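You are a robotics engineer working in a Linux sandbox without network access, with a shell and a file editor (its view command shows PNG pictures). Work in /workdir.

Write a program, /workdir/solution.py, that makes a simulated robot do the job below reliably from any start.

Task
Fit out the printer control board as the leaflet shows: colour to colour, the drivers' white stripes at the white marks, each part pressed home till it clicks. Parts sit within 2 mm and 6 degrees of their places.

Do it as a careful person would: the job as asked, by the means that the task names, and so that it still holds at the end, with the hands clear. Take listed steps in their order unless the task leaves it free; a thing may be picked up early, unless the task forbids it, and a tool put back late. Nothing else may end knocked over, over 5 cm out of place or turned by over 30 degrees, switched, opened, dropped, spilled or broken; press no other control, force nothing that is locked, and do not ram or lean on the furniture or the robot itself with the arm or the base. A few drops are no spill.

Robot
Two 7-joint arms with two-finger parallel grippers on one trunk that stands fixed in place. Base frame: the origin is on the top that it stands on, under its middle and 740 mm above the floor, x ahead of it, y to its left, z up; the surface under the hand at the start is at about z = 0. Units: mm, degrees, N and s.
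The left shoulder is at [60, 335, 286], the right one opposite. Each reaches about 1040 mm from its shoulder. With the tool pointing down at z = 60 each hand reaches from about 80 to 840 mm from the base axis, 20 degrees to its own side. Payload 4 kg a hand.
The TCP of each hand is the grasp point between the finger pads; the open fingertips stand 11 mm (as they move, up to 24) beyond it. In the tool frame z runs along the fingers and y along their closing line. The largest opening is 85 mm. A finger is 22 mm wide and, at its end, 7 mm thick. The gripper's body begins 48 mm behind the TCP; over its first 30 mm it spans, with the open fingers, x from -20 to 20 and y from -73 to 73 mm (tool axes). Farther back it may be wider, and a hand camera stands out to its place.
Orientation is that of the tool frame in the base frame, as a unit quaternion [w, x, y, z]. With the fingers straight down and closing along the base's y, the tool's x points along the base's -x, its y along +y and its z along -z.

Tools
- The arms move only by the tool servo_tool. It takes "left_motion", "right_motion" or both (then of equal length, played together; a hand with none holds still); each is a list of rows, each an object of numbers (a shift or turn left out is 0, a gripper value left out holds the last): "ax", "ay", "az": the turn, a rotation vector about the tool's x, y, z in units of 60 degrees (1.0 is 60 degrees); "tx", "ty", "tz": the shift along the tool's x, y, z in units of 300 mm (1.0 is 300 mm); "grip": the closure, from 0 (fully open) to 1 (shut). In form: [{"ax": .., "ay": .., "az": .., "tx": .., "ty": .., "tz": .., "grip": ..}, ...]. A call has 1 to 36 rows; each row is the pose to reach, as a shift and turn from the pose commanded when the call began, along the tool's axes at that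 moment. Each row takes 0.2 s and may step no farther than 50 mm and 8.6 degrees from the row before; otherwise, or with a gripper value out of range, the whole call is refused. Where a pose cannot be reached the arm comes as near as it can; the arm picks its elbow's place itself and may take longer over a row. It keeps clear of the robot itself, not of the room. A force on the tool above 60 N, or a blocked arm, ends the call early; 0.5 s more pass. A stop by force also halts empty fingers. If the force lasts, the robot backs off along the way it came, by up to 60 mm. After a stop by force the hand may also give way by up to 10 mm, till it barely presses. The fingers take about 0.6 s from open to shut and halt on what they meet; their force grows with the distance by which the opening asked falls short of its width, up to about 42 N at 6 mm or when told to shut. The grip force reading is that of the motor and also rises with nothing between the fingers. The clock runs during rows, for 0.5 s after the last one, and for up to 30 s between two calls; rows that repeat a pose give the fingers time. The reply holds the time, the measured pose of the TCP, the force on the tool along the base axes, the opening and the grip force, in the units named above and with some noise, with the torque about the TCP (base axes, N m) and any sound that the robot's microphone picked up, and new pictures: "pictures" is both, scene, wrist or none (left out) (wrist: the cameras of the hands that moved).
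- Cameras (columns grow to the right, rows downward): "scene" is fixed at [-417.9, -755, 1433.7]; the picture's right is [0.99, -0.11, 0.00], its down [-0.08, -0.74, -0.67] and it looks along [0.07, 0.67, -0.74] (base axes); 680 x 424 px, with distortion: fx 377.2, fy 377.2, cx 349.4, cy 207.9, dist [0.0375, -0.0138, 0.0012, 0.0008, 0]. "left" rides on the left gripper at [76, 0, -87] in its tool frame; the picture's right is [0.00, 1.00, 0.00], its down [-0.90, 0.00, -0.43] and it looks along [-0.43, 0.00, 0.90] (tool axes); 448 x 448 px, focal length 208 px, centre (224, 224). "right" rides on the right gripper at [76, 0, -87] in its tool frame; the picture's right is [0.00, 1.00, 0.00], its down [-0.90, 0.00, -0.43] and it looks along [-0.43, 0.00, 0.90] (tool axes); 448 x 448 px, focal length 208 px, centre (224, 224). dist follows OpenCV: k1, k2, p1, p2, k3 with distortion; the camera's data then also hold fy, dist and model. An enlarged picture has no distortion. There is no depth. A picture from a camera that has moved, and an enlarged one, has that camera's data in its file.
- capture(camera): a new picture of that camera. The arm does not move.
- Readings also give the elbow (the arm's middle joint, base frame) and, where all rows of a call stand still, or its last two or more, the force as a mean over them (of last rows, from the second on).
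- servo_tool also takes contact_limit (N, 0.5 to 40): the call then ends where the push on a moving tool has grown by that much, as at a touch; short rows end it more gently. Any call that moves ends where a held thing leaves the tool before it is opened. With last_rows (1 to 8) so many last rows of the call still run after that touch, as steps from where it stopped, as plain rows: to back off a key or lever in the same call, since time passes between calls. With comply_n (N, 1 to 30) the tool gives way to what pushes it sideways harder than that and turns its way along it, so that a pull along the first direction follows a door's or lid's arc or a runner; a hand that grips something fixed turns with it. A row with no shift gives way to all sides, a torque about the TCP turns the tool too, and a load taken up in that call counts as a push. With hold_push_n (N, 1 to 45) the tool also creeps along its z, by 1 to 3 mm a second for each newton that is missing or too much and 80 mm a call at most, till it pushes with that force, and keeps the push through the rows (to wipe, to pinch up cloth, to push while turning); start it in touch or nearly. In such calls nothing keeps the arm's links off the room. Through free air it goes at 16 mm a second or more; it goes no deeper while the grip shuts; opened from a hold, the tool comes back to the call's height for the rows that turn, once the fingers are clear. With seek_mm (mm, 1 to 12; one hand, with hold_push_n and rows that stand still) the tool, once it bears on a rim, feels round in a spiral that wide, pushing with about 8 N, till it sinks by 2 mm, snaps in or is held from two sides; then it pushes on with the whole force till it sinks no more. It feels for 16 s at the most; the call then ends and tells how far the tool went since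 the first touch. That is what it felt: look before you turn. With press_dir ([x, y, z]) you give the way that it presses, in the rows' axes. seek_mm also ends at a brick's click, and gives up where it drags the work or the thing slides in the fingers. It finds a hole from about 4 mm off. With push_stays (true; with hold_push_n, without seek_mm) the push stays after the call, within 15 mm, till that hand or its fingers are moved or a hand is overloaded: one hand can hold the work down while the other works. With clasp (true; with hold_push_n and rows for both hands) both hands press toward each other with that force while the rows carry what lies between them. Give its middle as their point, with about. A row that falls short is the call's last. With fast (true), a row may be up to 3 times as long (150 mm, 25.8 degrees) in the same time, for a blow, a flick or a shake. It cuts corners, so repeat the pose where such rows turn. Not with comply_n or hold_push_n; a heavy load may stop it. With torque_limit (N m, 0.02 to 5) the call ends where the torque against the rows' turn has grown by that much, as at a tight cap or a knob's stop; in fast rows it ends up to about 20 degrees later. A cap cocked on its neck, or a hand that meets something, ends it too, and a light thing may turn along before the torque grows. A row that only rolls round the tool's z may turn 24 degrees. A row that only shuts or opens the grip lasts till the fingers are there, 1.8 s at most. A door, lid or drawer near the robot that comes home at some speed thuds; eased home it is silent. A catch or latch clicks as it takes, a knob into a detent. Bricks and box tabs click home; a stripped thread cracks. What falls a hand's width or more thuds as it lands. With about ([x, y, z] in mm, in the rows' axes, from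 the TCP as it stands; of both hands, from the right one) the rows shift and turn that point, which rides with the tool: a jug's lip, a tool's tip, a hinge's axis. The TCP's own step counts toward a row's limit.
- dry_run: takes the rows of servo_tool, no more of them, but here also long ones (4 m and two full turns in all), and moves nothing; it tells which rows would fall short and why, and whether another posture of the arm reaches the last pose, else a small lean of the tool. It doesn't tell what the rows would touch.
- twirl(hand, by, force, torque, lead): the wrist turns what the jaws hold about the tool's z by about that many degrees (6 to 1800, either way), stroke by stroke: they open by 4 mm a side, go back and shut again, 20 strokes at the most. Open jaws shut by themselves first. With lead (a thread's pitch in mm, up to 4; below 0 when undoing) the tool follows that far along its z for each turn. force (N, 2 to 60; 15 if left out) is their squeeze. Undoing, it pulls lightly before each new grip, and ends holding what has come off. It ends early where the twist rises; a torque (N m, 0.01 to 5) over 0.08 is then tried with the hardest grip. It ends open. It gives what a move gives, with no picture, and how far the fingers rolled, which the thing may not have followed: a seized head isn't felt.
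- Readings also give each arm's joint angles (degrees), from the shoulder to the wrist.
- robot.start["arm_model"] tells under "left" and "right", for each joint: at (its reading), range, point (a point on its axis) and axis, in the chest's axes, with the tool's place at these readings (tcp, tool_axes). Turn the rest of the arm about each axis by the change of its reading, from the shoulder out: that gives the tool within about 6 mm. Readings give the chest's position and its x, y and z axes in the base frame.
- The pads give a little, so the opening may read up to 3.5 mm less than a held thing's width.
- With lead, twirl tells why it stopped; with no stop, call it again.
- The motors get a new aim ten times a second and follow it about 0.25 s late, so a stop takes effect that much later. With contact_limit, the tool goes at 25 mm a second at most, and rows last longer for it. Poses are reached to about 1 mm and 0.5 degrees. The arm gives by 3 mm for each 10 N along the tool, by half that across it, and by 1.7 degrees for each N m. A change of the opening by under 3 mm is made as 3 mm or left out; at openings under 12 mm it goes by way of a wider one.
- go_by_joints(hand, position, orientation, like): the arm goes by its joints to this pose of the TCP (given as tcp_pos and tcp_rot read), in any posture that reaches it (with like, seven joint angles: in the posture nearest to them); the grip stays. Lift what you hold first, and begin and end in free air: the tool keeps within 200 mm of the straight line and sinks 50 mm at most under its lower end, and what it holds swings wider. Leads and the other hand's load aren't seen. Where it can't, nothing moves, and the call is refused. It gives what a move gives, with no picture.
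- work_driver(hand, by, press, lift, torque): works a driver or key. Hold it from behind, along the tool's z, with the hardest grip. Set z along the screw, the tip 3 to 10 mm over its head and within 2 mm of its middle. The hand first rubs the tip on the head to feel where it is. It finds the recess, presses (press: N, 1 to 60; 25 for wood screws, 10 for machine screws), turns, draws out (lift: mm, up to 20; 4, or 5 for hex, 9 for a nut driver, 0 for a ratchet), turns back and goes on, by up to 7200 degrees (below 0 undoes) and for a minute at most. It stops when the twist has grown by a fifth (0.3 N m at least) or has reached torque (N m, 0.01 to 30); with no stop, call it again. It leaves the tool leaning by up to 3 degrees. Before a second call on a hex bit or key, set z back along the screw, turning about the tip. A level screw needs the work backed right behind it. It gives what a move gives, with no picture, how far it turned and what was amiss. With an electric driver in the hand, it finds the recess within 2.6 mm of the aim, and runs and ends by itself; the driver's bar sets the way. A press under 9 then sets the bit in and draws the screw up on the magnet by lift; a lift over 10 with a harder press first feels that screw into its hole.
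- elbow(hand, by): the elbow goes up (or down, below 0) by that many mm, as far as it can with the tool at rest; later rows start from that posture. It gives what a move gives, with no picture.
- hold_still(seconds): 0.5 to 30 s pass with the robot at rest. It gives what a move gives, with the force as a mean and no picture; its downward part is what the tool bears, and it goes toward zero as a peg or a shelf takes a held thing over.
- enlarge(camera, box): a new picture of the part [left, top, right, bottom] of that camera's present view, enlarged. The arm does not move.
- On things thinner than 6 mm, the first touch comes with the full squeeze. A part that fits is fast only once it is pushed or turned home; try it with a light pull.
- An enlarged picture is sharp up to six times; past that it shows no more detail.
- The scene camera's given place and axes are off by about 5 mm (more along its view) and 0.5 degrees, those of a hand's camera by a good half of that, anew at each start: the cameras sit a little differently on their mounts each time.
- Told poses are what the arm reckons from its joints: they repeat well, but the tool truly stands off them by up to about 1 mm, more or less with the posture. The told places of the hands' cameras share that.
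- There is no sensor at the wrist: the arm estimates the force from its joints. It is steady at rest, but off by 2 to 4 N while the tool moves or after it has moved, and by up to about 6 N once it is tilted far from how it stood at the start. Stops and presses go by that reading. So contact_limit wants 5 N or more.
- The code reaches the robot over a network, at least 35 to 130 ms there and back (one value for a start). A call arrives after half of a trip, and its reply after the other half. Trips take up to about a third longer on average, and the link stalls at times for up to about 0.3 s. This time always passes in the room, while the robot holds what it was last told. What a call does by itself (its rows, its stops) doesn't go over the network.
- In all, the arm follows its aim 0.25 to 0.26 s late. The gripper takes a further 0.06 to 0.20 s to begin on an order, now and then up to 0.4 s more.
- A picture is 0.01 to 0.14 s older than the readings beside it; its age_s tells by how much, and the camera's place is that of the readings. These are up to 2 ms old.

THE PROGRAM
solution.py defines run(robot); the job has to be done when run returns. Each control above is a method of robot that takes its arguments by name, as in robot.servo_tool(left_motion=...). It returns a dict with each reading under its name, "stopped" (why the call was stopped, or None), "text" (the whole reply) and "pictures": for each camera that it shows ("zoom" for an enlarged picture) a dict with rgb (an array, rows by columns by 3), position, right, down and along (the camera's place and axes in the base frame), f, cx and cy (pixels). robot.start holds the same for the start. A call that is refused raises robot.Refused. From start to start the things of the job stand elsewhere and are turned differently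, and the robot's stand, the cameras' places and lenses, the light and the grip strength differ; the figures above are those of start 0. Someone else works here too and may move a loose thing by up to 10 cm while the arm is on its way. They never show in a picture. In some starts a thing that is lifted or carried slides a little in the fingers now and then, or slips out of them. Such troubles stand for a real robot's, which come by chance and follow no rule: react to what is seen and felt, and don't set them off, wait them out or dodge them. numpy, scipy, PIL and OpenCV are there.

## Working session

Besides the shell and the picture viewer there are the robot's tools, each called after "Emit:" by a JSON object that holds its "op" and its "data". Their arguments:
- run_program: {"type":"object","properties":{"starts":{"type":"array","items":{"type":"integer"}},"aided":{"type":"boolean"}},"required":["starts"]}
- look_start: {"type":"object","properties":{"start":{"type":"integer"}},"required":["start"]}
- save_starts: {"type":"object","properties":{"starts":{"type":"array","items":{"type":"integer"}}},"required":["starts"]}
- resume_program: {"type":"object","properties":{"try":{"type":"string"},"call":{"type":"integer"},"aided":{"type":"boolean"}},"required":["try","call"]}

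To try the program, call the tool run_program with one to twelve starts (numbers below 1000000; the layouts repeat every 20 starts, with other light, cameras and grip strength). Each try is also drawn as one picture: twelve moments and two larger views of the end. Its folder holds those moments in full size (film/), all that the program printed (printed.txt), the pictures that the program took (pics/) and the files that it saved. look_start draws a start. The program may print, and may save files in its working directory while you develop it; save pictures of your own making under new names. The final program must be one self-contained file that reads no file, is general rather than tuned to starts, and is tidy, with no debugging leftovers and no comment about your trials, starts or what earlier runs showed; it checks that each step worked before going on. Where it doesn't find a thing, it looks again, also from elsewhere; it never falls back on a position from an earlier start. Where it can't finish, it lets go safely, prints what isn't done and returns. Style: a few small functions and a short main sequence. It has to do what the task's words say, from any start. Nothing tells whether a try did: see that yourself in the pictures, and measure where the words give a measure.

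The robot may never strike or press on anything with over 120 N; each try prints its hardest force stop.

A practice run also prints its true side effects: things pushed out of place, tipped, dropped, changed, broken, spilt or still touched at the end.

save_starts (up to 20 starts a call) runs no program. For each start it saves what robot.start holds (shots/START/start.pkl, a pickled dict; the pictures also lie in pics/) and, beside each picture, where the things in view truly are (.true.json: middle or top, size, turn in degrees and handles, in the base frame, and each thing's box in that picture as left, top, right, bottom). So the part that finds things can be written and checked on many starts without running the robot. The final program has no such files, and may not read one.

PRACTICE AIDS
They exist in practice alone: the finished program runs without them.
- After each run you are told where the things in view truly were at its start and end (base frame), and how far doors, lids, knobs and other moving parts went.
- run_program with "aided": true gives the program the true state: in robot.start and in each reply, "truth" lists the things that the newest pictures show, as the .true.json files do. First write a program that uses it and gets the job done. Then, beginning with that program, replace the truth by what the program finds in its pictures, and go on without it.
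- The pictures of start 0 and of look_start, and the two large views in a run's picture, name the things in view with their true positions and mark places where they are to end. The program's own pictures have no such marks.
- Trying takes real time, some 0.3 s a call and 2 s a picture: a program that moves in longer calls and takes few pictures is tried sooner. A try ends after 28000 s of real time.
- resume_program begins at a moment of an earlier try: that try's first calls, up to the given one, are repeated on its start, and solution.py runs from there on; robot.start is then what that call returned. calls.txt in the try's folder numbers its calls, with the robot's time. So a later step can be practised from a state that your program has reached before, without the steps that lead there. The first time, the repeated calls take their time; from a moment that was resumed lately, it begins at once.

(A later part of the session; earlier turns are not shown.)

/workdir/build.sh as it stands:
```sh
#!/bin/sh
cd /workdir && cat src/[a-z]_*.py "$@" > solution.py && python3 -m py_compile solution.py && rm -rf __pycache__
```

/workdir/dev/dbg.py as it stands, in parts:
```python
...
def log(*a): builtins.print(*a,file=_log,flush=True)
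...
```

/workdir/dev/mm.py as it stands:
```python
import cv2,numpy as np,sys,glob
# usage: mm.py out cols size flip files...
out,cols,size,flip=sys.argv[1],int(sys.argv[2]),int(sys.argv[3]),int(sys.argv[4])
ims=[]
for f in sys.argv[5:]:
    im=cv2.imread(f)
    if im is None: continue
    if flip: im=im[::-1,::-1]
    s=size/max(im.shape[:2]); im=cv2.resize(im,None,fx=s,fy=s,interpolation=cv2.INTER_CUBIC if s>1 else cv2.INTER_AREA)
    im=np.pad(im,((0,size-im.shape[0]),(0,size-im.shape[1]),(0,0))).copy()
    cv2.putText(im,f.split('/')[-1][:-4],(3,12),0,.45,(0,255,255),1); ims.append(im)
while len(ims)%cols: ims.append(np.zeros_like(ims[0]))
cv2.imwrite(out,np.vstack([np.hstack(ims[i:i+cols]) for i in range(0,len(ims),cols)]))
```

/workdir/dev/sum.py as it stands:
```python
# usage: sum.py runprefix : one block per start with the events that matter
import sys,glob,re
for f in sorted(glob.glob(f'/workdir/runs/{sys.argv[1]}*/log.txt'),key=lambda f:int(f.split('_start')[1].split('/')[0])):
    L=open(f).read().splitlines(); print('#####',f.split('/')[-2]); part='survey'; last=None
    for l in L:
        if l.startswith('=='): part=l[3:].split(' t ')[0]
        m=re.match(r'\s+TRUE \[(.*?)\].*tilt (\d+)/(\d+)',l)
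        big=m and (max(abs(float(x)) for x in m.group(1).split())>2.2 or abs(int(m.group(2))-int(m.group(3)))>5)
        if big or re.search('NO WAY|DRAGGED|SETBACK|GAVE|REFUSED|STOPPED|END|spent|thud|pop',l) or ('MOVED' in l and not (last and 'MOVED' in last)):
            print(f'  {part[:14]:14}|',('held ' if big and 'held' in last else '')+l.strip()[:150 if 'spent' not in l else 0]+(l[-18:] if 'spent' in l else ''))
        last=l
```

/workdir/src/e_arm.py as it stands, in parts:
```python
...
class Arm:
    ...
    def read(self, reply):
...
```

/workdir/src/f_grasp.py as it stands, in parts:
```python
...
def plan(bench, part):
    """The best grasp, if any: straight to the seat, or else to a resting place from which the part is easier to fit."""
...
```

```bash
cd /workdir && ./build.sh dev/dbg.py dev/dbg2.py dev/dbg3.py; df -h /workdir | tail -1
```

```text
/dev/vda        252G  3.3G   78G   4% /
```

Emit:
{"op": "run_program", "data": {"starts": [3,5,1,6,8,10,11,12], "aided": true}}

```text
start 3: the program ran to its end; ended at 1298 s after 1101 calls; force stops 0; side effects: none; picture: runs/021_start3/film.png
truly, at the start (base frame, mm): printer control board middle [264.0, -210.0, 25.0], turned -92.0 degrees; red stepper driver middle [224.0, 50.0, 13.0], turned -91.0 degrees; green stepper driver middle [223.0, -30.0, 13.0], turned -91.0 degrees; blue stepper driver middle [274.0, 49.0, 13.0], turned -91.0 degrees; yellow stepper driver middle [273.0, -31.0, 13.0], turned -91.0 degrees; red heat sink middle [269.0, 83.0, 14.0], turned -136.0 degrees; green heat sink middle [324.0, 43.0, 14.0], turned 7.0 degrees; blue heat sink middle [371.0, 3.0, 14.0], turned -82.0 degrees; yellow heat sink middle [387.0, -48.0, 14.0], turned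 -17.0 degrees; red fuse middle [212.0, -449.0, 11.0], turned -128.0 degrees; blue fuse middle [321.0, -482.0, 11.0], turned -142.0 degrees; green terminal block middle [228.0, -341.0, 10.0], turned -179.0 degrees; orange terminal block middle [281.0, -368.0, 15.0], turned -76.0 degrees; radio module middle [290.0, -485.0, 17.0], turned -90.0 degrees; fan bridge middle [382.0, -501.0, 14.0], turned -85.0 degrees; fuse parts board middle [308.0, -445.0, 8.0], turned -90.0 degrees
truly, at the end (base frame, mm): printer control board middle [264.0, -210.0, 25.0], turned -92.0 degrees; red stepper driver middle [294.0, -170.0, 22.0], turned -92.0 degrees; green stepper driver middle [293.0, -197.0, 22.0], turned -92.0 degrees; blue stepper driver middle [292.0, -225.0, 22.0], turned -92.0 degrees; yellow stepper driver middle [290.0, -253.0, 22.0], turned -92.0 degrees; red heat sink middle [293.0, -169.0, 33.0], turned 178.0 degrees; green heat sink middle [292.0, -197.0, 33.0], turned -3.0 degrees; blue heat sink middle [291.0, -225.0, 33.0], turned -92.0 degrees; yellow heat sink middle [289.0, -253.0, 33.0], turned 178.0 degrees; red fuse middle [234.0, -213.0, 27.0], turned 88.0 degrees; blue fuse middle [233.0, -239.0, 29.0], turned 88.0 degrees; green terminal block middle [237.0, -145.0, 26.0], turned -92.0 degrees; orange terminal block middle [235.0, -181.0, 26.0], turned -92.0 degrees; radio module middle [232.0, -273.0, 24.0], turned 89.0 degrees; fan bridge middle [292.0, -211.0, 47.0], turned -92.0 degrees; teal t-shirt middle [225.0, 327.0, 44.0], its own corners (two of the hem, then the upper outer ends) [[234.0, 233.0, 4.0], [206.0, 337.0, 2.0], [354.0, 246.0, 12.0], [166.0, 258.0, 1.0]], the middle of its top edge [258.0, 437.0, 5.0], 12% lying open
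setbacks 9 refused 0 snaps 13 gave up 1 END t 1297.8 real 2362

start 5: the program ran to its end; ended at 1236 s after 897 calls; force stops 0; side effects: none; picture: runs/021_start5/film.png
truly, at the start (base frame, mm): printer control board middle [291.0, 34.0, 25.0], turned -91.0 degrees; red stepper driver middle [233.0, 295.0, 13.0], turned -90.0 degrees; green stepper driver middle [233.0, 215.0, 13.0], turned -90.0 degrees; blue stepper driver middle [283.0, 295.0, 13.0], turned -90.0 degrees; yellow stepper driver middle [283.0, 215.0, 13.0], turned -90.0 degrees; red heat sink middle [405.0, 277.0, 14.0], turned -25.0 degrees; green heat sink middle [395.0, 248.0, 14.0], turned -90.0 degrees; blue heat sink middle [381.0, 330.0, 14.0], turned 57.0 degrees; yellow heat sink middle [258.0, 330.0, 14.0], turned -157.0 degrees; red fuse middle [286.0, -176.0, 11.0], turned -104.0 degrees; blue fuse middle [322.0, -172.0, 11.0], turned -119.0 degrees; green terminal block middle [255.0, -161.0, 15.0], turned -99.0 degrees; orange terminal block middle [202.0, -130.0, 15.0], turned -120.0 degrees; radio module middle [283.0, -252.0, 15.0], turned -69.0 degrees; fan bridge middle [398.0, -181.0, 14.0], turned -100.0 degrees; control board leaflet middle [576.0, 0.0, 133.0], turned -93.0 degrees
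truly, at the end (base frame, mm): printer control board middle [291.0, 34.0, 25.0], turned -91.0 degrees; red stepper driver middle [319.0, 76.0, 22.0], turned -91.0 degrees; green stepper driver middle [319.0, 48.0, 22.0], turned -91.0 degrees; blue stepper driver middle [319.0, 20.0, 22.0], turned -91.0 degrees; yellow stepper driver middle [318.0, -8.0, 22.0], turned -91.0 degrees; red heat sink middle [318.0, 76.0, 33.0], turned 180.0 degrees; green heat sink middle [318.0, 48.0, 33.0], turned 180.0 degrees; blue heat sink middle [318.0, 20.0, 33.0], turned -91.0 degrees; yellow heat sink middle [317.0, -8.0, 33.0], turned -91.0 degrees; red fuse middle [261.0, 30.0, 26.0], turned 89.0 degrees; blue fuse middle [260.0, 4.0, 27.0], turned -91.0 degrees; green terminal block middle [262.0, 98.0, 26.0], turned -91.0 degrees; orange terminal block middle [261.0, 62.0, 26.0], turned -91.0 degrees; radio module middle [260.0, -30.0, 24.0], turned -90.0 degrees; fan bridge middle [319.0, 34.0, 47.0], turned -90.0 degrees; teal t-shirt middle [225.0, 577.0, 44.0], its own corners (two of the hem, then the upper outer ends) [[234.0, 483.0, 4.0], [206.0, 587.0, 2.0], [354.0, 496.0, 12.0], [166.0, 508.0, 1.0]], the middle of its top edge [258.0, 687.0, 5.0], 12% lying open
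setbacks 2 refused 0 snaps 14 gave up 0 END t 1235.6 real 2256

start 1: the program ran to its end; ended at 1200 s after 899 calls; force stops 1, the hardest at 60 N; side effects: none; picture: runs/021_start1/film.png
truly, at the start (base frame, mm): printer control board middle [302.0, -173.0, 25.0], turned -85.0 degrees; red stepper driver middle [233.0, 95.0, 13.0], turned -90.0 degrees; green stepper driver middle [233.0, 15.0, 13.0], turned -90.0 degrees; blue stepper driver middle [283.0, 95.0, 13.0], turned -90.0 degrees; yellow stepper driver middle [283.0, 15.0, 13.0], turned -90.0 degrees; red heat sink middle [375.0, 126.0, 14.0], turned 162.0 degrees; green heat sink middle [320.0, 62.0, 14.0], turned -153.0 degrees; blue heat sink middle [395.0, 55.0, 14.0], turned -164.0 degrees; yellow heat sink middle [353.0, 76.0, 14.0], turned -82.0 degrees; red fuse middle [200.0, -393.0, 11.0], turned -179.0 degrees; blue fuse middle [238.0, -455.0, 19.0], turned -90.0 degrees; green terminal block middle [201.0, -319.0, 15.0], turned -35.0 degrees; orange terminal block middle [254.0, -314.0, 15.0], turned -107.0 degrees; radio module middle [290.0, -435.0, 17.0], turned -90.0 degrees; fan bridge middle [368.0, -395.0, 14.0], turned -90.0 degrees; control board leaflet middle [553.0, -125.0, 133.0], turned -86.0 degrees
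truly, at the end (base frame, mm): printer control board middle [302.0, -173.0, 25.0], turned -85.0 degrees; red stepper driver middle [327.0, -129.0, 22.0], turned -85.0 degrees; green stepper driver middle [329.0, -157.0, 22.0], turned -86.0 degrees; blue stepper driver middle [331.0, -185.0, 22.0], turned -85.0 degrees; yellow stepper driver middle [334.0, -213.0, 22.0], turned -85.0 degrees; red heat sink middle [326.0, -129.0, 33.0], turned -85.0 degrees; green heat sink middle [328.0, -157.0, 33.0], turned 94.0 degrees; blue heat sink middle [330.0, -185.0, 33.0], turned 95.0 degrees; yellow heat sink middle [333.0, -213.0, 33.0], turned 95.0 degrees; red fuse middle [273.0, -179.0, 26.0], turned 95.0 degrees; blue fuse middle [275.0, -205.0, 27.0], turned 95.0 degrees; green terminal block middle [267.0, -112.0, 26.0], turned -85.0 degrees; orange terminal block middle [270.0, -148.0, 26.0], turned -85.0 degrees; radio module middle [278.0, -239.0, 24.0], turned 95.0 degrees; fan bridge middle [330.0, -171.0, 47.0], turned -85.0 degrees; teal t-shirt middle [225.0, 377.0, 44.0], its own corners (two of the hem, then the upper outer ends) [[234.0, 283.0, 4.0], [206.0, 387.0, 2.0], [354.0, 296.0, 12.0], [166.0, 308.0, 1.0]], the middle of its top edge [258.0, 487.0, 5.0], 12% lying open
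setbacks 3 refused 0 snaps 14 gave up 0 END t 1199.9 real 2068

start 6: the program ran to its end; ended at 1225 s after 957 calls; force stops 0; side effects: none; picture: runs/021_start6/film.png
truly, at the start (base frame, mm): printer control board middle [295.0, 30.0, 25.0], turned -90.0 degrees; green stepper driver middle [237.0, 218.0, 13.0], turned -90.0 degrees; blue stepper driver middle [288.0, 298.0, 13.0], turned -90.0 degrees; yellow stepper driver middle [287.0, 218.0, 13.0], turned -90.0 degrees; red heat sink middle [394.0, 223.0, 14.0], turned 63.0 degrees; green heat sink middle [346.0, 327.0, 14.0], turned -33.0 degrees; blue heat sink middle [405.0, 253.0, 14.0], turned 29.0 degrees; yellow heat sink middle [343.0, 271.0, 14.0], turned 26.0 degrees; red fuse middle [258.0, -221.0, 11.0], turned -14.0 degrees; blue fuse middle [235.0, -269.0, 11.0], turned -55.0 degrees; green terminal block middle [278.0, -208.0, 15.0], turned -161.0 degrees; orange terminal block middle [220.0, -114.0, 15.0], turned 39.0 degrees; radio module middle [290.0, -274.0, 15.0], turned 38.0 degrees; fan bridge middle [374.0, -137.0, 14.0], turned 10.0 degrees; control board leaflet middle [579.0, -33.0, 133.0], turned -91.0 degrees; driver parts board middle [312.0, 258.0, 8.0], turned -90.0 degrees
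truly, at the end (base frame, mm): printer control board middle [295.0, 30.0, 25.0], turned -90.0 degrees; red stepper driver middle [323.0, 72.0, 22.0], turned -90.0 degrees; green stepper driver middle [323.0, 44.0, 22.0], turned -90.0 degrees; blue stepper driver middle [323.0, 16.0, 22.0], turned -90.0 degrees; yellow stepper driver middle [323.0, -12.0, 22.0], turned -90.0 degrees; red heat sink middle [322.0, 72.0, 33.0], turned 90.0 degrees; green heat sink middle [322.0, 44.0, 33.0], turned 0.0 degrees; blue heat sink middle [322.0, 16.0, 33.0], turned 180.0 degrees; yellow heat sink middle [322.0, -12.0, 33.0], turned -90.0 degrees; red fuse middle [265.0, 26.0, 26.0], turned -90.0 degrees; blue fuse middle [265.0, 0.0, 26.0], turned -90.0 degrees; green terminal block middle [265.0, 94.0, 26.0], turned -90.0 degrees; orange terminal block middle [265.0, 58.0, 26.0], turned -89.0 degrees; radio module middle [265.0, -34.0, 24.0], turned -90.0 degrees; fan bridge middle [323.0, 30.0, 47.0], turned 90.0 degrees; teal t-shirt middle [225.0, 577.0, 44.0], its own corners (two of the hem, then the upper outer ends) [[234.0, 483.0, 4.0], [206.0, 587.0, 2.0], [354.0, 496.0, 12.0], [166.0, 508.0, 1.0]], the middle of its top edge [258.0, 687.0, 5.0], 12% lying open
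setbacks 2 refused 0 snaps 14 gave up 0 END t 1225.2 real 2238

start 8: the program ran to its end; ended at 1196 s after 932 calls; force stops 0; side effects: none; picture: runs/021_start8/film.png
truly, at the start (base frame, mm): printer control board middle [276.0, 33.0, 25.0], turned -91.0 degrees; red stepper driver middle [233.0, 295.0, 13.0], turned -90.0 degrees; green stepper driver middle [233.0, 215.0, 13.0], turned -90.0 degrees; blue stepper driver middle [283.0, 295.0, 13.0], turned -90.0 degrees; yellow stepper driver middle [283.0, 215.0, 13.0], turned -90.0 degrees; red heat sink middle [233.0, 325.0, 14.0], turned 101.0 degrees; green heat sink middle [342.0, 237.0, 14.0], turned 33.0 degrees; blue heat sink middle [388.0, 304.0, 14.0], turned -177.0 degrees; yellow heat sink middle [404.0, 265.0, 14.0], turned 83.0 degrees; red fuse middle [240.0, -220.0, 11.0], turned -73.0 degrees; blue fuse middle [328.0, -157.0, 11.0], turned 42.0 degrees; green terminal block middle [274.0, -203.0, 15.0], turned -76.0 degrees; orange terminal block middle [277.0, -169.0, 19.0], turned -94.0 degrees; radio module middle [268.0, -273.0, 15.0], turned 34.0 degrees; fan bridge middle [383.0, -248.0, 14.0], turned -105.0 degrees; control board leaflet middle [548.0, 117.0, 133.0], turned -91.0 degrees
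truly, at the end (base frame, mm): printer control board middle [276.0, 33.0, 25.0], turned -91.0 degrees; red stepper driver middle [305.0, 74.0, 22.0], turned -91.0 degrees; green stepper driver middle [305.0, 46.0, 22.0], turned -91.0 degrees; blue stepper driver middle [304.0, 18.0, 22.0], turned -91.0 degrees; yellow stepper driver middle [304.0, -10.0, 22.0], turned -91.0 degrees; red heat sink middle [304.0, 74.0, 33.0], turned 89.0 degrees; green heat sink middle [304.0, 46.0, 33.0], turned 89.0 degrees; blue heat sink middle [303.0, 18.0, 33.0], turned 89.0 degrees; yellow heat sink middle [303.0, -10.0, 33.0], turned -91.0 degrees; red fuse middle [246.0, 29.0, 26.0], turned -91.0 degrees; blue fuse middle [246.0, 3.0, 26.0], turned -91.0 degrees; green terminal block middle [247.0, 97.0, 26.0], turned -91.0 degrees; orange terminal block middle [247.0, 61.0, 26.0], turned -91.0 degrees; radio module middle [245.0, -31.0, 24.0], turned -91.0 degrees; fan bridge middle [304.0, 32.0, 47.0], turned -91.0 degrees; teal t-shirt middle [225.0, 577.0, 44.0], its own corners (two of the hem, then the upper outer ends) [[234.0, 483.0, 4.0], [206.0, 587.0, 2.0], [354.0, 496.0, 12.0], [166.0, 508.0, 1.0]], the middle of its top edge [258.0, 687.0, 5.0], 12% lying open
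setbacks 1 refused 0 snaps 14 gave up 0 END t 1196.0 real 2118

start 10: the program ran to its end; ended at 1134 s after 870 calls; force stops 0; side effects: none; picture: runs/021_start10/film.png
truly, at the start (base frame, mm): printer control board middle [285.0, 36.0, 25.0], turned 13.0 degrees; red stepper driver middle [233.0, 295.0, 13.0], turned -90.0 degrees; green stepper driver middle [233.0, 215.0, 13.0], turned -90.0 degrees; blue stepper driver middle [283.0, 295.0, 13.0], turned -90.0 degrees; yellow stepper driver middle [283.0, 215.0, 13.0], turned -90.0 degrees; red heat sink middle [404.0, 285.0, 14.0], turned -48.0 degrees; green heat sink middle [376.0, 179.0, 14.0], turned -42.0 degrees; blue heat sink middle [379.0, 328.0, 14.0], turned -5.0 degrees; yellow heat sink middle [319.0, 272.0, 14.0], turned 84.0 degrees; red fuse middle [291.0, -203.0, 11.0], turned -154.0 degrees; blue fuse middle [347.0, -125.0, 11.0], turned -128.0 degrees; green terminal block middle [209.0, -164.0, 15.0], turned 89.0 degrees; orange terminal block middle [207.0, -208.0, 15.0], turned 154.0 degrees; radio module middle [290.0, -235.0, 17.0], turned -90.0 degrees; fan bridge middle [374.0, -239.0, 14.0], turned 76.0 degrees; control board leaflet middle [552.0, 135.0, 133.0], turned -95.0 degrees
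truly, at the end (base frame, mm): printer control board middle [285.0, 36.0, 25.0], turned 13.0 degrees; red stepper driver middle [238.0, 54.0, 22.0], turned 13.0 degrees; green stepper driver middle [265.0, 60.0, 22.0], turned 13.0 degrees; blue stepper driver middle [293.0, 66.0, 22.0], turned 13.0 degrees; yellow stepper driver middle [320.0, 72.0, 22.0], turned 13.0 degrees; red heat sink middle [238.0, 53.0, 33.0], turned -77.0 degrees; green heat sink middle [266.0, 59.0, 33.0], turned -77.0 degrees; blue heat sink middle [293.0, 65.0, 33.0], turned -77.0 degrees; yellow heat sink middle [320.0, 71.0, 33.0], turned 13.0 degrees; red fuse middle [296.0, 8.0, 26.0], turned 13.0 degrees; blue fuse middle [321.0, 14.0, 27.0], turned 13.0 degrees; green terminal block middle [230.0, -8.0, 26.0], turned 13.0 degrees; orange terminal block middle [265.0, 0.0, 26.0], turned 13.0 degrees; radio module middle [354.0, 21.0, 24.0], turned -168.0 degrees; fan bridge middle [279.0, 63.0, 47.0], turned 13.0 degrees; teal t-shirt middle [225.0, 577.0, 44.0], its own corners (two of the hem, then the upper outer ends) [[234.0, 483.0, 4.0], [206.0, 587.0, 2.0], [354.0, 496.0, 12.0], [166.0, 508.0, 1.0]], the middle of its top edge [258.0, 687.0, 5.0], 12% lying open
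setbacks 0 refused 0 snaps 15 gave up 0 END t 1133.9 real 2174

start 11: the program ran to its end; ended at 1163 s after 887 calls; force stops 0; side effects: none; picture: runs/021_start11/film.png
truly, at the start (base frame, mm): printer control board middle [270.0, 36.0, 25.0], turned 26.0 degrees; red stepper driver middle [233.0, 295.0, 13.0], turned -90.0 degrees; green stepper driver middle [233.0, 215.0, 13.0], turned -90.0 degrees; blue stepper driver middle [283.0, 295.0, 13.0], turned -90.0 degrees; yellow stepper driver middle [283.0, 215.0, 13.0], turned -90.0 degrees; red heat sink middle [375.0, 334.0, 14.0], turned 146.0 degrees; green heat sink middle [376.0, 273.0, 14.0], turned -50.0 degrees; blue heat sink middle [301.0, 332.0, 14.0], turned 78.0 degrees; yellow heat sink middle [363.0, 216.0, 14.0], turned -135.0 degrees; blue fuse middle [300.0, -272.0, 11.0], turned -106.0 degrees; green terminal block middle [319.0, -168.0, 15.0], turned 71.0 degrees; orange terminal block middle [254.0, -164.0, 15.0], turned -140.0 degrees; radio module middle [288.0, -231.0, 17.0], turned -93.0 degrees; fan bridge middle [368.0, -195.0, 14.0], turned -93.0 degrees; control board leaflet middle [578.0, -41.0, 133.0], turned -88.0 degrees; driver parts board middle [308.0, 255.0, 8.0], turned -90.0 degrees
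truly, at the end (base frame, mm): printer control board middle [270.0, 36.0, 25.0], turned 26.0 degrees; red stepper driver middle [220.0, 42.0, 22.0], turned 27.0 degrees; green stepper driver middle [245.0, 55.0, 22.0], turned 26.0 degrees; blue stepper driver middle [270.0, 67.0, 22.0], turned 26.0 degrees; yellow stepper driver middle [295.0, 80.0, 22.0], turned 26.0 degrees; red heat sink middle [220.0, 41.0, 33.0], turned 27.0 degrees; green heat sink middle [245.0, 54.0, 33.0], turned -154.0 degrees; blue heat sink middle [270.0, 66.0, 33.0], turned -153.0 degrees; yellow heat sink middle [296.0, 79.0, 33.0], turned 116.0 degrees; red fuse middle [287.0, 11.0, 27.0], turned 26.0 degrees; blue fuse middle [310.0, 23.0, 27.0], turned 26.0 degrees; green terminal block middle [226.0, -19.0, 26.0], turned 26.0 degrees; orange terminal block middle [258.0, -3.0, 26.0], turned 26.0 degrees; radio module middle [341.0, 38.0, 24.0], turned -153.0 degrees; fan bridge middle [258.0, 61.0, 47.0], turned 26.0 degrees; teal t-shirt middle [225.0, 577.0, 44.0], its own corners (two of the hem, then the upper outer ends) [[234.0, 483.0, 4.0], [206.0, 587.0, 2.0], [354.0, 496.0, 12.0], [166.0, 508.0, 1.0]], the middle of its top edge [258.0, 687.0, 5.0], 12% lying open
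setbacks 3 refused 0 snaps 14 gave up 0 END t 1162.9 real 2177

start 12: the program ran to its end; ended at 1293 s after 1038 calls; force stops 0; side effects: none; picture: runs/021_start12/film.png
truly, at the start (base frame, mm): printer control board middle [276.0, 16.0, 25.0], turned -2.0 degrees; blue stepper driver middle [283.0, 295.0, 13.0], turned -90.0 degrees; yellow stepper driver middle [283.0, 215.0, 13.0], turned -90.0 degrees; green heat sink middle [380.0, 208.0, 14.0], turned -176.0 degrees; blue heat sink middle [339.0, 270.0, 14.0], turned -161.0 degrees; yellow heat sink middle [396.0, 265.0, 14.0], turned 47.0 degrees; red fuse middle [293.0, -111.0, 11.0], turned 77.0 degrees; blue fuse middle [231.0, -272.0, 11.0], turned -144.0 degrees; green terminal block middle [301.0, -202.0, 15.0], turned -114.0 degrees; orange terminal block middle [232.0, -177.0, 15.0], turned -137.0 degrees; radio module middle [318.0, -264.0, 15.0], turned -26.0 degrees; fan bridge middle [368.0, -195.0, 14.0], turned -90.0 degrees; control board leaflet middle [600.0, -45.0, 133.0], turned -91.0 degrees; fuse parts board middle [308.0, -195.0, 8.0], turned -90.0 degrees; driver parts board middle [308.0, 255.0, 8.0], turned -90.0 degrees; teal t-shirt middle [225.0, 577.0, 44.0], its own corners (two of the hem, then the upper outer ends) [[234.0, 483.0, 4.0], [206.0, 587.0, 2.0], [354.0, 496.0, 12.0], [166.0, 508.0, 1.0]], the middle of its top edge [258.0, 687.0, 5.0], 12% lying open
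truly, at the end (base frame, mm): printer control board middle [276.0, 16.0, 25.0], turned -1.0 degrees; red stepper driver middle [235.0, 45.0, 22.0], turned -1.0 degrees; green stepper driver middle [263.0, 44.0, 22.0], turned -1.0 degrees; blue stepper driver middle [291.0, 43.0, 22.0], turned -1.0 degrees; yellow stepper driver middle [319.0, 42.0, 22.0], turned -1.0 degrees; red heat sink middle [235.0, 44.0, 33.0], turned 178.0 degrees; green heat sink middle [263.0, 43.0, 33.0], turned 88.0 degrees; blue heat sink middle [291.0, 42.0, 33.0], turned 178.0 degrees; yellow heat sink middle [319.0, 41.0, 33.0], turned -1.0 degrees; red fuse middle [279.0, -14.0, 26.0], turned -1.0 degrees; blue fuse middle [305.0, -15.0, 26.0], turned -1.0 degrees; green terminal block middle [211.0, -13.0, 26.0], turned -2.0 degrees; orange terminal block middle [247.0, -14.0, 26.0], turned -1.0 degrees; radio module middle [339.0, -16.0, 27.0], turned 7.0 degrees; fan bridge middle [277.0, 44.0, 47.0], turned -1.0 degrees; teal t-shirt middle [225.0, 577.0, 44.0], its own corners (two of the hem, then the upper outer ends) [[234.0, 483.0, 4.0], [206.0, 587.0, 2.0], [354.0, 496.0, 12.0], [166.0, 508.0, 1.0]], the middle of its top edge [258.0, 687.0, 5.0], 12% lying open
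setbacks 5 refused 0 snaps 13 gave up 1 END t 1293.1 real 2297
```

```bash
cd /workdir; python3 dev/sum.py 021 | grep -v "END t\|)} cpu" | awk '!s[substr($0,1,90)]++' | cut -c1-160
```

```text
##### 021_start1
  blue driver   | STOPPED stopped in row 2 (right hand): the force on the tool passed its limit at 60 N (the readings are from after the stop); the commanded po
  red heatsink  | STOPPED stopped in row 12 (right hand): the held thing left the tool; the commanded pose is now the measured one t 436.8
  red heatsink  | SETBACK the right arm was stopped on its way t 436.8
  red heatsink  | SETBACK the red heatsink slipped out t 436.8
  blue heatsink | held TRUE [0.1 0.4 2.9] yaw 95 tilt 0/0
  blue heatsink | held TRUE [ 3.1 -0.5 -0.8] yaw 95 tilt 0/0
  blue heatsink | SETBACK the blue heatsink is not in its place t 629.4
  green terminal| MOVED driver parts board [308.0, 55.0, 7.0] -90.0 0 -> [312.0, 55.0, 8.0] -89.0 0 t 933.2 934.4
  orange termina| held TRUE [-1.2 -0.5  2.4] yaw -86 tilt 1/0
##### 021_start3
  red fuse      | plan NO WAY 5s
  red fuse      | plan NO WAY 6s
  red fuse      | DRAGGED to [ 205.75 -438.29   12.  ]
  red fuse      | MOVED blue fuse [321.0, -482.0, 10.0] -151.0 90 -> [318.0, -481.0, 11.0] -163.0 90 t 679.4 680.5
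  blue fuse     | TRUE [-3.6 -2.1  1.5] yaw -148 tilt 90/0
  blue fuse     | MOVED orange terminal block [279.0, -367.0, 14.0] -77.0 90 -> [285.0, -370.0, 15.0] -79.0 90 t 727.3 728.5
  blue fuse     | held TRUE [ 3.7 -0.4 -3.2] yaw -4 tilt 90/2
  blue fuse     | held TRUE [ 3.7 -0.5 -3.6] yaw -89 tilt 88/0
  blue fuse     | TRUE [ 0.   0.  -0.1] yaw 72 tilt 90/0
  blue fuse     | SETBACK the blue fuse is not in its place t 756.6
  blue fuse     | TRUE [ 3.7  5.4 -0.1] yaw 72 tilt 90/0
  blue fuse     | SETBACK the blue fuse is not where it was t 772.9
  blue fuse     | TRUE [ 4.5 -4.9  4.2] yaw 72 tilt 90/42
  blue fuse     | SETBACK the blue fuse is not where it was t 824.2
  blue fuse     | SETBACK the right arm finds no way t 904.1
  blue fuse     | SETBACK the right arm finds no way t 913.2
  blue fuse     | SETBACK the right arm finds no way t 922.3
  blue fuse     | SETBACK the right arm finds no way t 931.2
  blue fuse     | SETBACK the right arm finds no way t 940.2
  blue fuse     | GAVE UP blue fuse
  teal fan bridg| SETBACK the teal fan bridge is not where it was t 1240.2
##### 021_start5
  red fuse      | plan NO WAY 7s
  red fuse      | DRAGGED to [ 331.45 -221.8    12.  ]
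  purple radio m| STOPPED stopped in row 6 (left hand): the held thing left the tool; the commanded pose is now the measured one t 1106.3
  purple radio m| SETBACK the left arm was stopped on its way t 1106.3
  purple radio m| SETBACK the purple radio module slipped out t 1106.3
##### 021_start6
  yellow heatsin| TRUE [-1.2 -0.2 -3.2] yaw 26 tilt 0/0
  yellow heatsin| held TRUE [-2.3  0.1  3.3] yaw -90 tilt 1/0
  yellow heatsin| held TRUE [-1.7 -0.3  3.1] yaw -90 tilt 1/0
  yellow heatsin| SETBACK the yellow heatsink is not in its place t 640.1
  yellow heatsin| TRUE [ 0.3 -3.5 -0.2] yaw -90 tilt 0/0
  yellow heatsin| held TRUE [ 2.7 -0.2 -0.6] yaw -90 tilt 0/0
  yellow heatsin| held TRUE [3.2 0.  0.4] yaw -90 tilt 0/0
  yellow heatsin| SETBACK the yellow heatsink is not in its place t 685.5
  blue fuse     | plan NO WAY 3s
  blue fuse     | plan NO WAY 4s
  blue fuse     | DRAGGED to [ 208.96 -273.93   12.  ]
##### 021_start8
  yellow driver | STOPPED stopped in row 3 (right hand): the held thing left the tool; the commanded pose is now the measured one t 353.8
  yellow driver | SETBACK the yellow driver slipped out t 356.2
  red fuse      | plan NO WAY 8s
  red fuse      | DRAGGED to [ 238.71 -208.94   12.  ]
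  red fuse      | MOVED driver parts board [308.0, 255.0, 7.0] -90.0 0 -> [305.0, 257.0, 8.0] -91.0 0 t 864.6 866.0
  blue fuse     | MOVED green terminal block [275.0, -204.0, 14.0] -75.0 90 -> [278.0, -206.0, 15.0] -77.0 90 t 918.6 919.8
##### 021_start10
  blue driver   | HEARD pop t 323.4
  red heatsink  | TRUE [-2.5 -1.4  1. ] yaw -77 tilt 0/0
  purple radio m| MOVED control board leaflet [552.0, 135.0, 133.0] -95.0 0 -> [558.0, 134.0, 133.0] -94.0 0 t 631.9 996.7
  teal fan bridg| TRUE [ 1.5 -0.2 -2.9] yaw 13 tilt 0/0
##### 021_start11
  blue heatsink | TRUE [ 57.3 -25.8   0. ] yaw 80 tilt 0/0
  blue heatsink | SETBACK the blue heatsink is not where it was t 519.1
  blue heatsink | STOPPED stopped in row 7 (left hand): the held thing left the tool; the commanded pose is now the measured one t 555.5
  blue heatsink | SETBACK the left arm was stopped on its way t 555.5
  blue heatsink | SETBACK the blue heatsink slipped out t 555.5
  blue heatsink | TRUE [ 58.3 154.4  68. ] yaw 81 tilt 0/180
  blue heatsink | MOVED yellow heat sink [363.0, 216.0, 14.0] -135.0 0 -> [366.0, 217.0, 14.0] -135.0 0 t 677.1 678.3
  red fuse      | MOVED green terminal block [319.0, -168.0, 14.0] 71.0 90 -> [315.0, -170.0, 14.0] 72.0 90 t 818.4 819.6
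  blue fuse     | MOVED green terminal block [315.0, -170.0, 14.0] 72.0 90 -> [318.0, -172.0, 14.0] 73.0 90 t 895.4 896.5
  green terminal| MOVED radio module [289.0, -236.0, 16.0] -91.0 5 -> [286.0, -238.0, 17.0] -92.0 4 t 958.5 959.5
##### 021_start12
  red heatsink  | SETBACK the fingers missed the red heatsink t 409.6
  red heatsink  | TRUE [ 94.9 -38.4   0. ] yaw 138 tilt 0/0
  red heatsink  | SETBACK the red heatsink is not where it was t 418.4
  green terminal| MOVED orange terminal block [232.0, -177.0, 14.0] -137.0 90 -> [231.0, -181.0, 15.0] -138.0 90 t 764.0 765.1
  orange termina| SETBACK the fingers missed the orange terminal block t 868.2
  purple radio m| TRUE [-2.8  3.  -0.9] yaw -27 tilt 39/0
  purple radio m| SETBACK the purple radio module is not where it was t 996.1
  purple radio m| TRUE [ 1.5  0.5 -0.2] yaw -2 tilt 21/0
  purple radio m| SETBACK the purple radio module is not in its place t 1067.1
  purple radio m| TRUE [ 1.8  0.7 -0.2] yaw -2 tilt 21/0
  purple radio m| held TRUE [-1.1  0.8  0.2] yaw -3 tilt 21/0
  purple radio m| held TRUE [-1.4  0.3  0.3] yaw -2 tilt 21/0
  purple radio m| TRUE [1.2 0.5 2.7] yaw -2 tilt 37/0
  purple radio m| TRUE [ 2.7 -0.2 -2.8] yaw 4 tilt 34/0
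  purple radio m| TRUE [ 2.6 -0.2 -1.8] yaw 5 tilt 33/0
  purple radio m| held TRUE [-2.3  0.2 -1.2] yaw 0 tilt 33/3
  purple radio m| held TRUE [-1.5  0.4 -1. ] yaw -1 tilt 29/0
  purple radio m| TRUE [0.5 0.  2.8] yaw -3 tilt 43/0
  purple radio m| TRUE [ 3.5  0.9 -3.3] yaw -10 tilt 41/0
  purple radio m| TRUE [ 3.1  1.  -1.9] yaw -9 tilt 37/0
  purple radio m| held TRUE [-2.1  0.4 -1.3] yaw -2 tilt 36/1
  purple radio m| held TRUE [-2.1  0.2 -1. ] yaw -2 tilt 35/0
  purple radio m| GAVE UP purple radio module
```

```bash
cd /workdir && grep -n "blue fuse" runs/021_start3/log.txt | head -12 | cut -c1-160; awk '/^== blue fuse/,/^== green terminal/' runs/021_start3/log.txt | grep -v "  try" | cut -c1-170 | head -60
```

```text
54:      try blue fuse [372.   3.  14.] 0.47
55:      try blue fuse [ 324. -478.   14.] 0.70
74:    found blue fuse [ 321.2 -481.7   10.5] up [-1. -0.  0.] yaw 10
268:      try blue fuse [ 324. -484.   14.] 0.61
271:    found blue fuse [ 320.3 -481.8    9.5] up [ 0. -0.  1.] yaw 28
277:    MOVED blue fuse [321.0, -482.0, 10.0] -151.0 90 -> [318.0, -481.0, 11.0] -163.0 90 t 679.4 680.5
293:== blue fuse t 712.4 real 1406
315:SETBACK the blue fuse is not in its place t 756.6
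321:SETBACK the blue fuse is not where it was t 772.9
324:      try blue fuse [ 231. -248.   22.] 0.55
325:      try blue fuse [ 231. -248.   22.] 0.55
327:    found blue fuse [ 230.7 -244.7   21.8] up [ 0.41 -0.52  0.75] yaw -91
== blue fuse t 712.4 real 1406
 plan right final cost 1.94 axis 1 open+10 touch 1 start [ 327. -478.   35.   28.    0.   25.] goal [ 233. -232.   52.   88.    0.   25.] 3s
  locate 044_loc_blue_fuse [2.4 1.9 0.  0.  0.  0.3] match 0.46 like 0.58 
        TRUE [-3.6 -2.1  1.5] yaw -148 tilt 90/0
  lower -0.8 [ 0.8 -0. ] 
    MOVED orange terminal block [279.0, -367.0, 14.0] -77.0 90 -> [285.0, -370.0, 15.0] -79.0 90 t 727.3 728.5
    MOVED radio module [287.0, -483.0, 16.0] -91.0 5 -> [288.0, -487.0, 17.0] -92.0 4 t 727.3 728.5
    MOVED fan bridge [378.0, -500.0, 14.0] -86.0 0 -> [379.0, -508.0, 14.0] -88.0 0 t 727.3 728.5
    MOVED fuse parts board [305.0, -444.0, 8.0] -91.0 0 -> [308.0, -447.0, 8.0] -92.0 0 t 727.3 728.5
  picked w 19.2 of 19.0
  held [0.9 0.1 4.2] [ 0.1  2.3 -0.1] match 0.26 w 19.2
        TRUE [ 3.7 -0.4 -3.2] yaw -4 tilt 90/2
  board 045_aim True [-0.1 -0.2  0.   0. ] match 0.74
  lower 0.6 [-0.1 -0.1] 
  held [-0.1  0.  -0.1] [ 0.1  0.2 -0.1] match 0.25 w 19.2
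        TRUE [ 3.7 -0.5 -3.6] yaw -89 tilt 88/0
  board 046_aim True [0.2 0.2 0.1 0. ] match 0.73
  push 11 from -1.5 [ 1. -1. -0.] to -4.9 [-2. -0. 13.]  w 19.2
  push 28 from -4.9 [-2. -0. 13.] to -6.5 [-1.  1. 28.]  w 19.2
  board  True [-0.2  0.1 -0.2  0. ] match 0.75
  locate 047_loc_blue_fuse [2.9 0.2 0.  0.  0.  0.9] match 0.48 like 0.41 
        TRUE [ 0.   0.  -0.1] yaw 72 tilt 90/0
SETBACK the blue fuse is not in its place t 756.6
 plan left  final cost 0.60 axis 0 open+10 touch 0 start [ 233. -242.   50.  179.    0.    0.] goal [ 233. -239.   50.  178.    0.    0.] 0s
  swing right [-78. 250. 450. 180.] True [ -83.  -36. -110.  133.  -30.   45.  -95.]
  swing left [-74. 480. 260. 252.] True [ 10.  -8.   1.  87.   0. 100.   1.]
  locate 048_loc_blue_fuse [ 5.4 -3.6  0.   0.   0.   1.8] match 0.30 like 0.27 
        TRUE [ 3.7  5.4 -0.1] yaw 72 tilt 90/0
SETBACK the blue fuse is not where it was t 772.9
  swing left [-10. 250. 450. 180.] True [ 75.  50.   3.  69.  -3.  60. -70.]
  swing right [ 38. 330. 260. 236.] True [-77.  -8.   1.  87.   0. 100.   1.]
identify 49 [(array([ 233., -242.,   12.]), [1, 2])] 6s missing []
    found blue fuse [ 230.7 -244.7   21.8] up [ 0.41 -0.52  0.75] yaw -91
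 plan right final cost 3.57 axis 0 open+4 touch 1 start [ 235. -232.   50.  178.   24.   -5.] goal [ 247. -240.   53.   -2.    0.   30.] 55s
  locate 050_loc_blue_fuse [-6.4 -3.2  1.3  2.8 -3.6  5.1] match 0.32 like 0.30 
        TRUE [ 4.5 -4.9  4.2] yaw 72 tilt 90/42
SETBACK the blue fuse is not where it was t 824.2
identify 51 [(array([ 231., -245.,   12.]), [2, 1])] 1s missing []
    found blue fuse [ 232.5 -241.5   25.8] up [-1.  0. -0.] yaw -102
 plan right final cost 4.21 axis 1 open+10 touch 1 start [ 233. -223.   45.  -91.    0.  -40.] goal [ 234. -220.   44.   88.    0.   50.] 8s
  locate 052_loc_blue_fuse [ 0.   0.   0.1 -0.1  0.   0. ] match 0.65 like 0.46 
        TRUE [ 0.5 -0.6  0.2] yaw 72 tilt 90/90
  lower -2.3 [0.  0.1] 
  picked w 18.9 of 19.0
  held [0.1 0.  0.1] [ 0.  -0.3  0. ] match 0.54 w 18.9
        TRUE [-0.5 -0.5  0. ] yaw 88 tilt 0/0
  board 053_aim True [ 0.2 -0.4  0.1  0. ] match 0.77
  lower -0.4 [0.  0.1] 
  held [-0.1 -0.3  0. ] [-0.1 -0.7 -0.2] match 0.57 w 18.9
        TRUE [-0.3 -0.1  0. ] yaw 88 tilt 0/1
  board 054_aim True [-0.1 -0.1  0.   0. ] match 0.80
  push 11 from 6.2 [-0. -1.  1.] to 5.7 [ 1.  2. 12.]  w 18.9
  push 28 from 6.0 [ 1.  2. 12.] to 3.3 [-0. -1. 29.]  w 18.9
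  board  True [0.  0.1 0.  0. ] match 0.83
  locate 055_loc_blue_fuse [-0.8  0.1  0.   0.   0.  -0.2] match 0.61 like 0.33 
        TRUE [ 0.3 -0.5  0.2] yaw 88 tilt 2/0
  swing right [ 29. 330. 260. 239.] True [  2.  45. -75. 133.  52.  66. 156.]
SETBACK the right arm finds no way t 904.1
  board  True [-0.5  0.2  0.   0. ] match 0.70
  locate 056_loc_blue_fuse [-0.4  0.2  0.   0.   0.   0.2] match 0.63 like 0.84 
```

```bash
cd /workdir && grep -n "purple radio" runs/021_start12/log.txt | head -12 | cut -c1-160; awk '/^== purple/,/^== teal/' runs/021_start12/log.txt | grep -v "  try\|swing\|board" | cut -c1-150 | head -44; python3 dev/mm.py dev/m.png 4 330 0 $(ls runs/021_start12/*loc_purple*.jpg | head -4) $(ls runs/021_start12/*_aim.jpg | tail -8 | head -4)
```

```text
75:      try purple radio module [ 322. -260.   14.] 0.74
76:      try purple radio module [ 310. -278.    6.] 0.74
91:    found purple radio module [ 317.3 -264.8   14.9] up [0. 0. 1.] yaw 153
384:== purple radio module t 976.1 real 1780
390:SETBACK the purple radio module is not where it was t 996.1
393:      try purple radio module [ 319. -265.   22.] 0.63
395:    found purple radio module [ 319.8 -259.6   14.4] up [0.03 0.63 0.78] yaw 153
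413:SETBACK the purple radio module is not in its place t 1067.1
474:GAVE UP purple radio module
== purple radio module t 976.1 real 1780
 plan left  final cost 0.20 axis 1 open+10 touch 0 start [ 317. -265.   35.  153.    0.    0.] goal [339. -17.  44.  -2.   0.   0.] 0s
  locate 058_loc_purple_radio_module [-3.7 -5.   0.   0.   0.   0.2] match 0.21 like 0.17 
        TRUE [-2.8  3.  -0.9] yaw -27 tilt 39/0
SETBACK the purple radio module is not where it was t 996.1
identify 59 [(array([ 317., -265.,   12.]), [2, 2])] 1s missing []
    found purple radio module [ 319.8 -259.6   14.4] up [0.03 0.63 0.78] yaw 153
 plan right final cost 1.47 axis 0 open+10 touch 1 start [ 323. -256.   35. -116.   -2.  -14.] goal [339. -26.  43. -92.   0.  25.] 8s
  locate 060_loc_purple_radio_module [ 0.2 -0.2  0.1  0.  -0.7 -0.8] match 0.74 like 0.82 
        TRUE [ 0.2  0.4 -0.4] yaw -27 tilt 39/39
  lower -1.2 [0.  0.2] 
  picked w 18.2 of 18.0
  held [-0.1 -0.2  0. ] [-0.1 -0.1  0.1] match 0.60 w 18.2
        TRUE [ 0.2  1.  -0.4] yaw -2 tilt 2/0
  lower -0.1 [ 0.6 -0. ] 
  held [0.  0.1 0. ] [ 0.  -0.2  0. ] match 0.59 w 18.2
        TRUE [0.8 0.5 0.3] yaw -1 tilt 2/0
  push 11 from 6.0 [-0. -0.  1.] to 5.9 [-1. -1. 13.]  w 18.2
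  push 28 from 6.0 [-1. -1. 13.] to 4.9 [-3. -2. 28.]  w 18.2
  locate 063_loc_purple_radio_module [-3.4 -0.1  0.   0.   0.  -6.4] match 0.34 like 0.50 
        TRUE [ 1.5  0.5 -0.2] yaw -2 tilt 21/0
SETBACK the purple radio module is not in its place t 1067.1
 plan right final cost 0.00 axis 1 open+10 touch 0 start [335. -16.  47.  -8.   0.   0.] goal [339. -17.  43.  -2.   0.   0.] 0s
  locate 064_loc_purple_radio_module [-0.2 -0.2  0.   0.   0.   5.2] match 0.39 like 0.54 
        TRUE [ 1.8  0.7 -0.2] yaw -2 tilt 21/0
  lower -0.2 [ 0.1 -0. ] 
  picked w 24.1 of 24.0
  held [0. 0. 0.] [0. 0. 0.] match 0.13 w 24.1
        TRUE [-1.1  0.8  0.2] yaw -3 tilt 21/0
  lower 0.0 [0.3 0.3] 
  held [0. 0. 0.] [0. 0. 0.] match 0.15 w 24.1
        TRUE [-1.4  0.3  0.3] yaw -2 tilt 21/0
  push 11 from 5.2 [-0. -2.  1.] to 5.2 [-1. -3. 12.]  w 24.1
  push 28 from 5.2 [-1. -3. 12.] to 0.8 [-0. -2. 30.]  w 24.1
  locate 067_loc_purple_radio_module [-1.3 -0.1  0.   0.   0.   0.2] match 0.36 like 0.62 
        TRUE [1.2 0.5 2.7] yaw -2 tilt 37/0
  lower 2.4 [-0.1  0.8] stop
  locate 068_loc_purple_radio_module [-3.9  0.5  0.   0.   0.   4.1] match 0.42 like 0.61 
        TRUE [ 2.7 -0.2 -2.8] yaw 4 tilt 34/0
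  lower -3.1 [0.5 0.3] stop
  push 53 from 6.2 [ 2. -1.  0.] to 5.3 [-2. -3. 54.]  w 0.0
 plan right final cost 0.00 axis 1 open+10 touch 0 start [339. -16.  48.  -2.   0.   0.] goal [339. -16.  43.  -2.   0.   0.] 0s
  locate 069_loc_purple_radio_module [-3.8  0.6  0.   0.   0.   3.6] match 0.38 like 0.55 
        TRUE [ 2.6 -0.2 -1.8] yaw 5 tilt 33/0
```

View /workdir/dev/m.png

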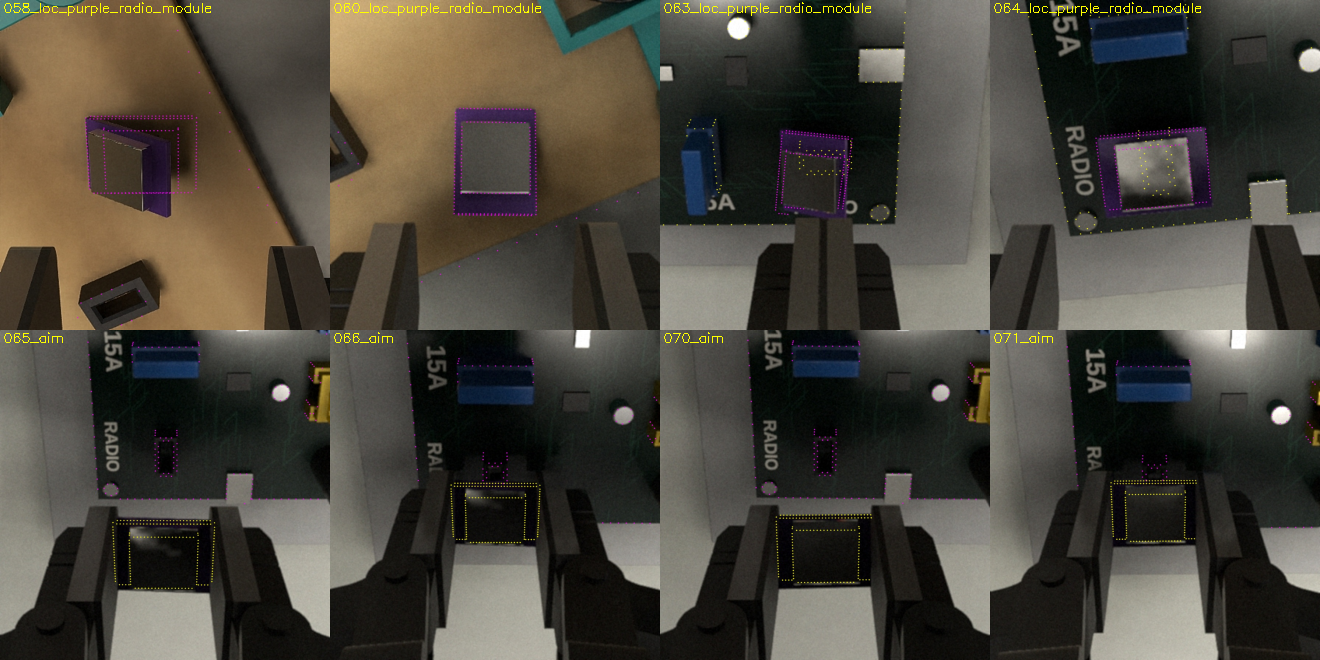

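```bash
cd /workdir && cat > dev/pushes.py <<'E'
import sys,glob,re
for kind in sys.argv[2].split(','):
  print('##',kind)
  for f in sorted(sum((glob.glob(f'/workdir/runs/{r}*/log.txt') for r in sys.argv[1].split(',')),[])):
    part=None; out=''; lean=''
    for l in open(f).read().splitlines()+['==']:
        if l.startswith('=='):
            if out: print(f.split('/')[-2].replace('_start','/'),part[:3],out[:175])
            part=l[3:]; out=''
        if part and kind in part:
            m=re.match(r' plan.*final.*goal \[(.*?)\]',l)
            if m: out+=' L%d'%float(m.group(1).split()[5])
            m=re.match(r'  push (\d+) from (\S+) .* to (\S+) \[(.*?)\] (clicked)?',l)
            if m and not out.endswith('*'): out+=f" {'|' if int(m.group(1))<28 else 'P' if m.group(1)=='53' else ''}{m.group(3)}@{float(m.group(4).split()[2]):.0f}{'*' if m.group(5) else ''}"
            if 'HEARD pop' in l: out+=' pop'
            if 'SETBACK' in l: out+=' X'
E
python3 dev/pushes.py 020,021 radio,fuse,block | column -c 170
```

```text
bash: column: command not found
Exception ignored on flushing sys.stdout:
BrokenPipeError: [Errno 32] Broken pipe
```

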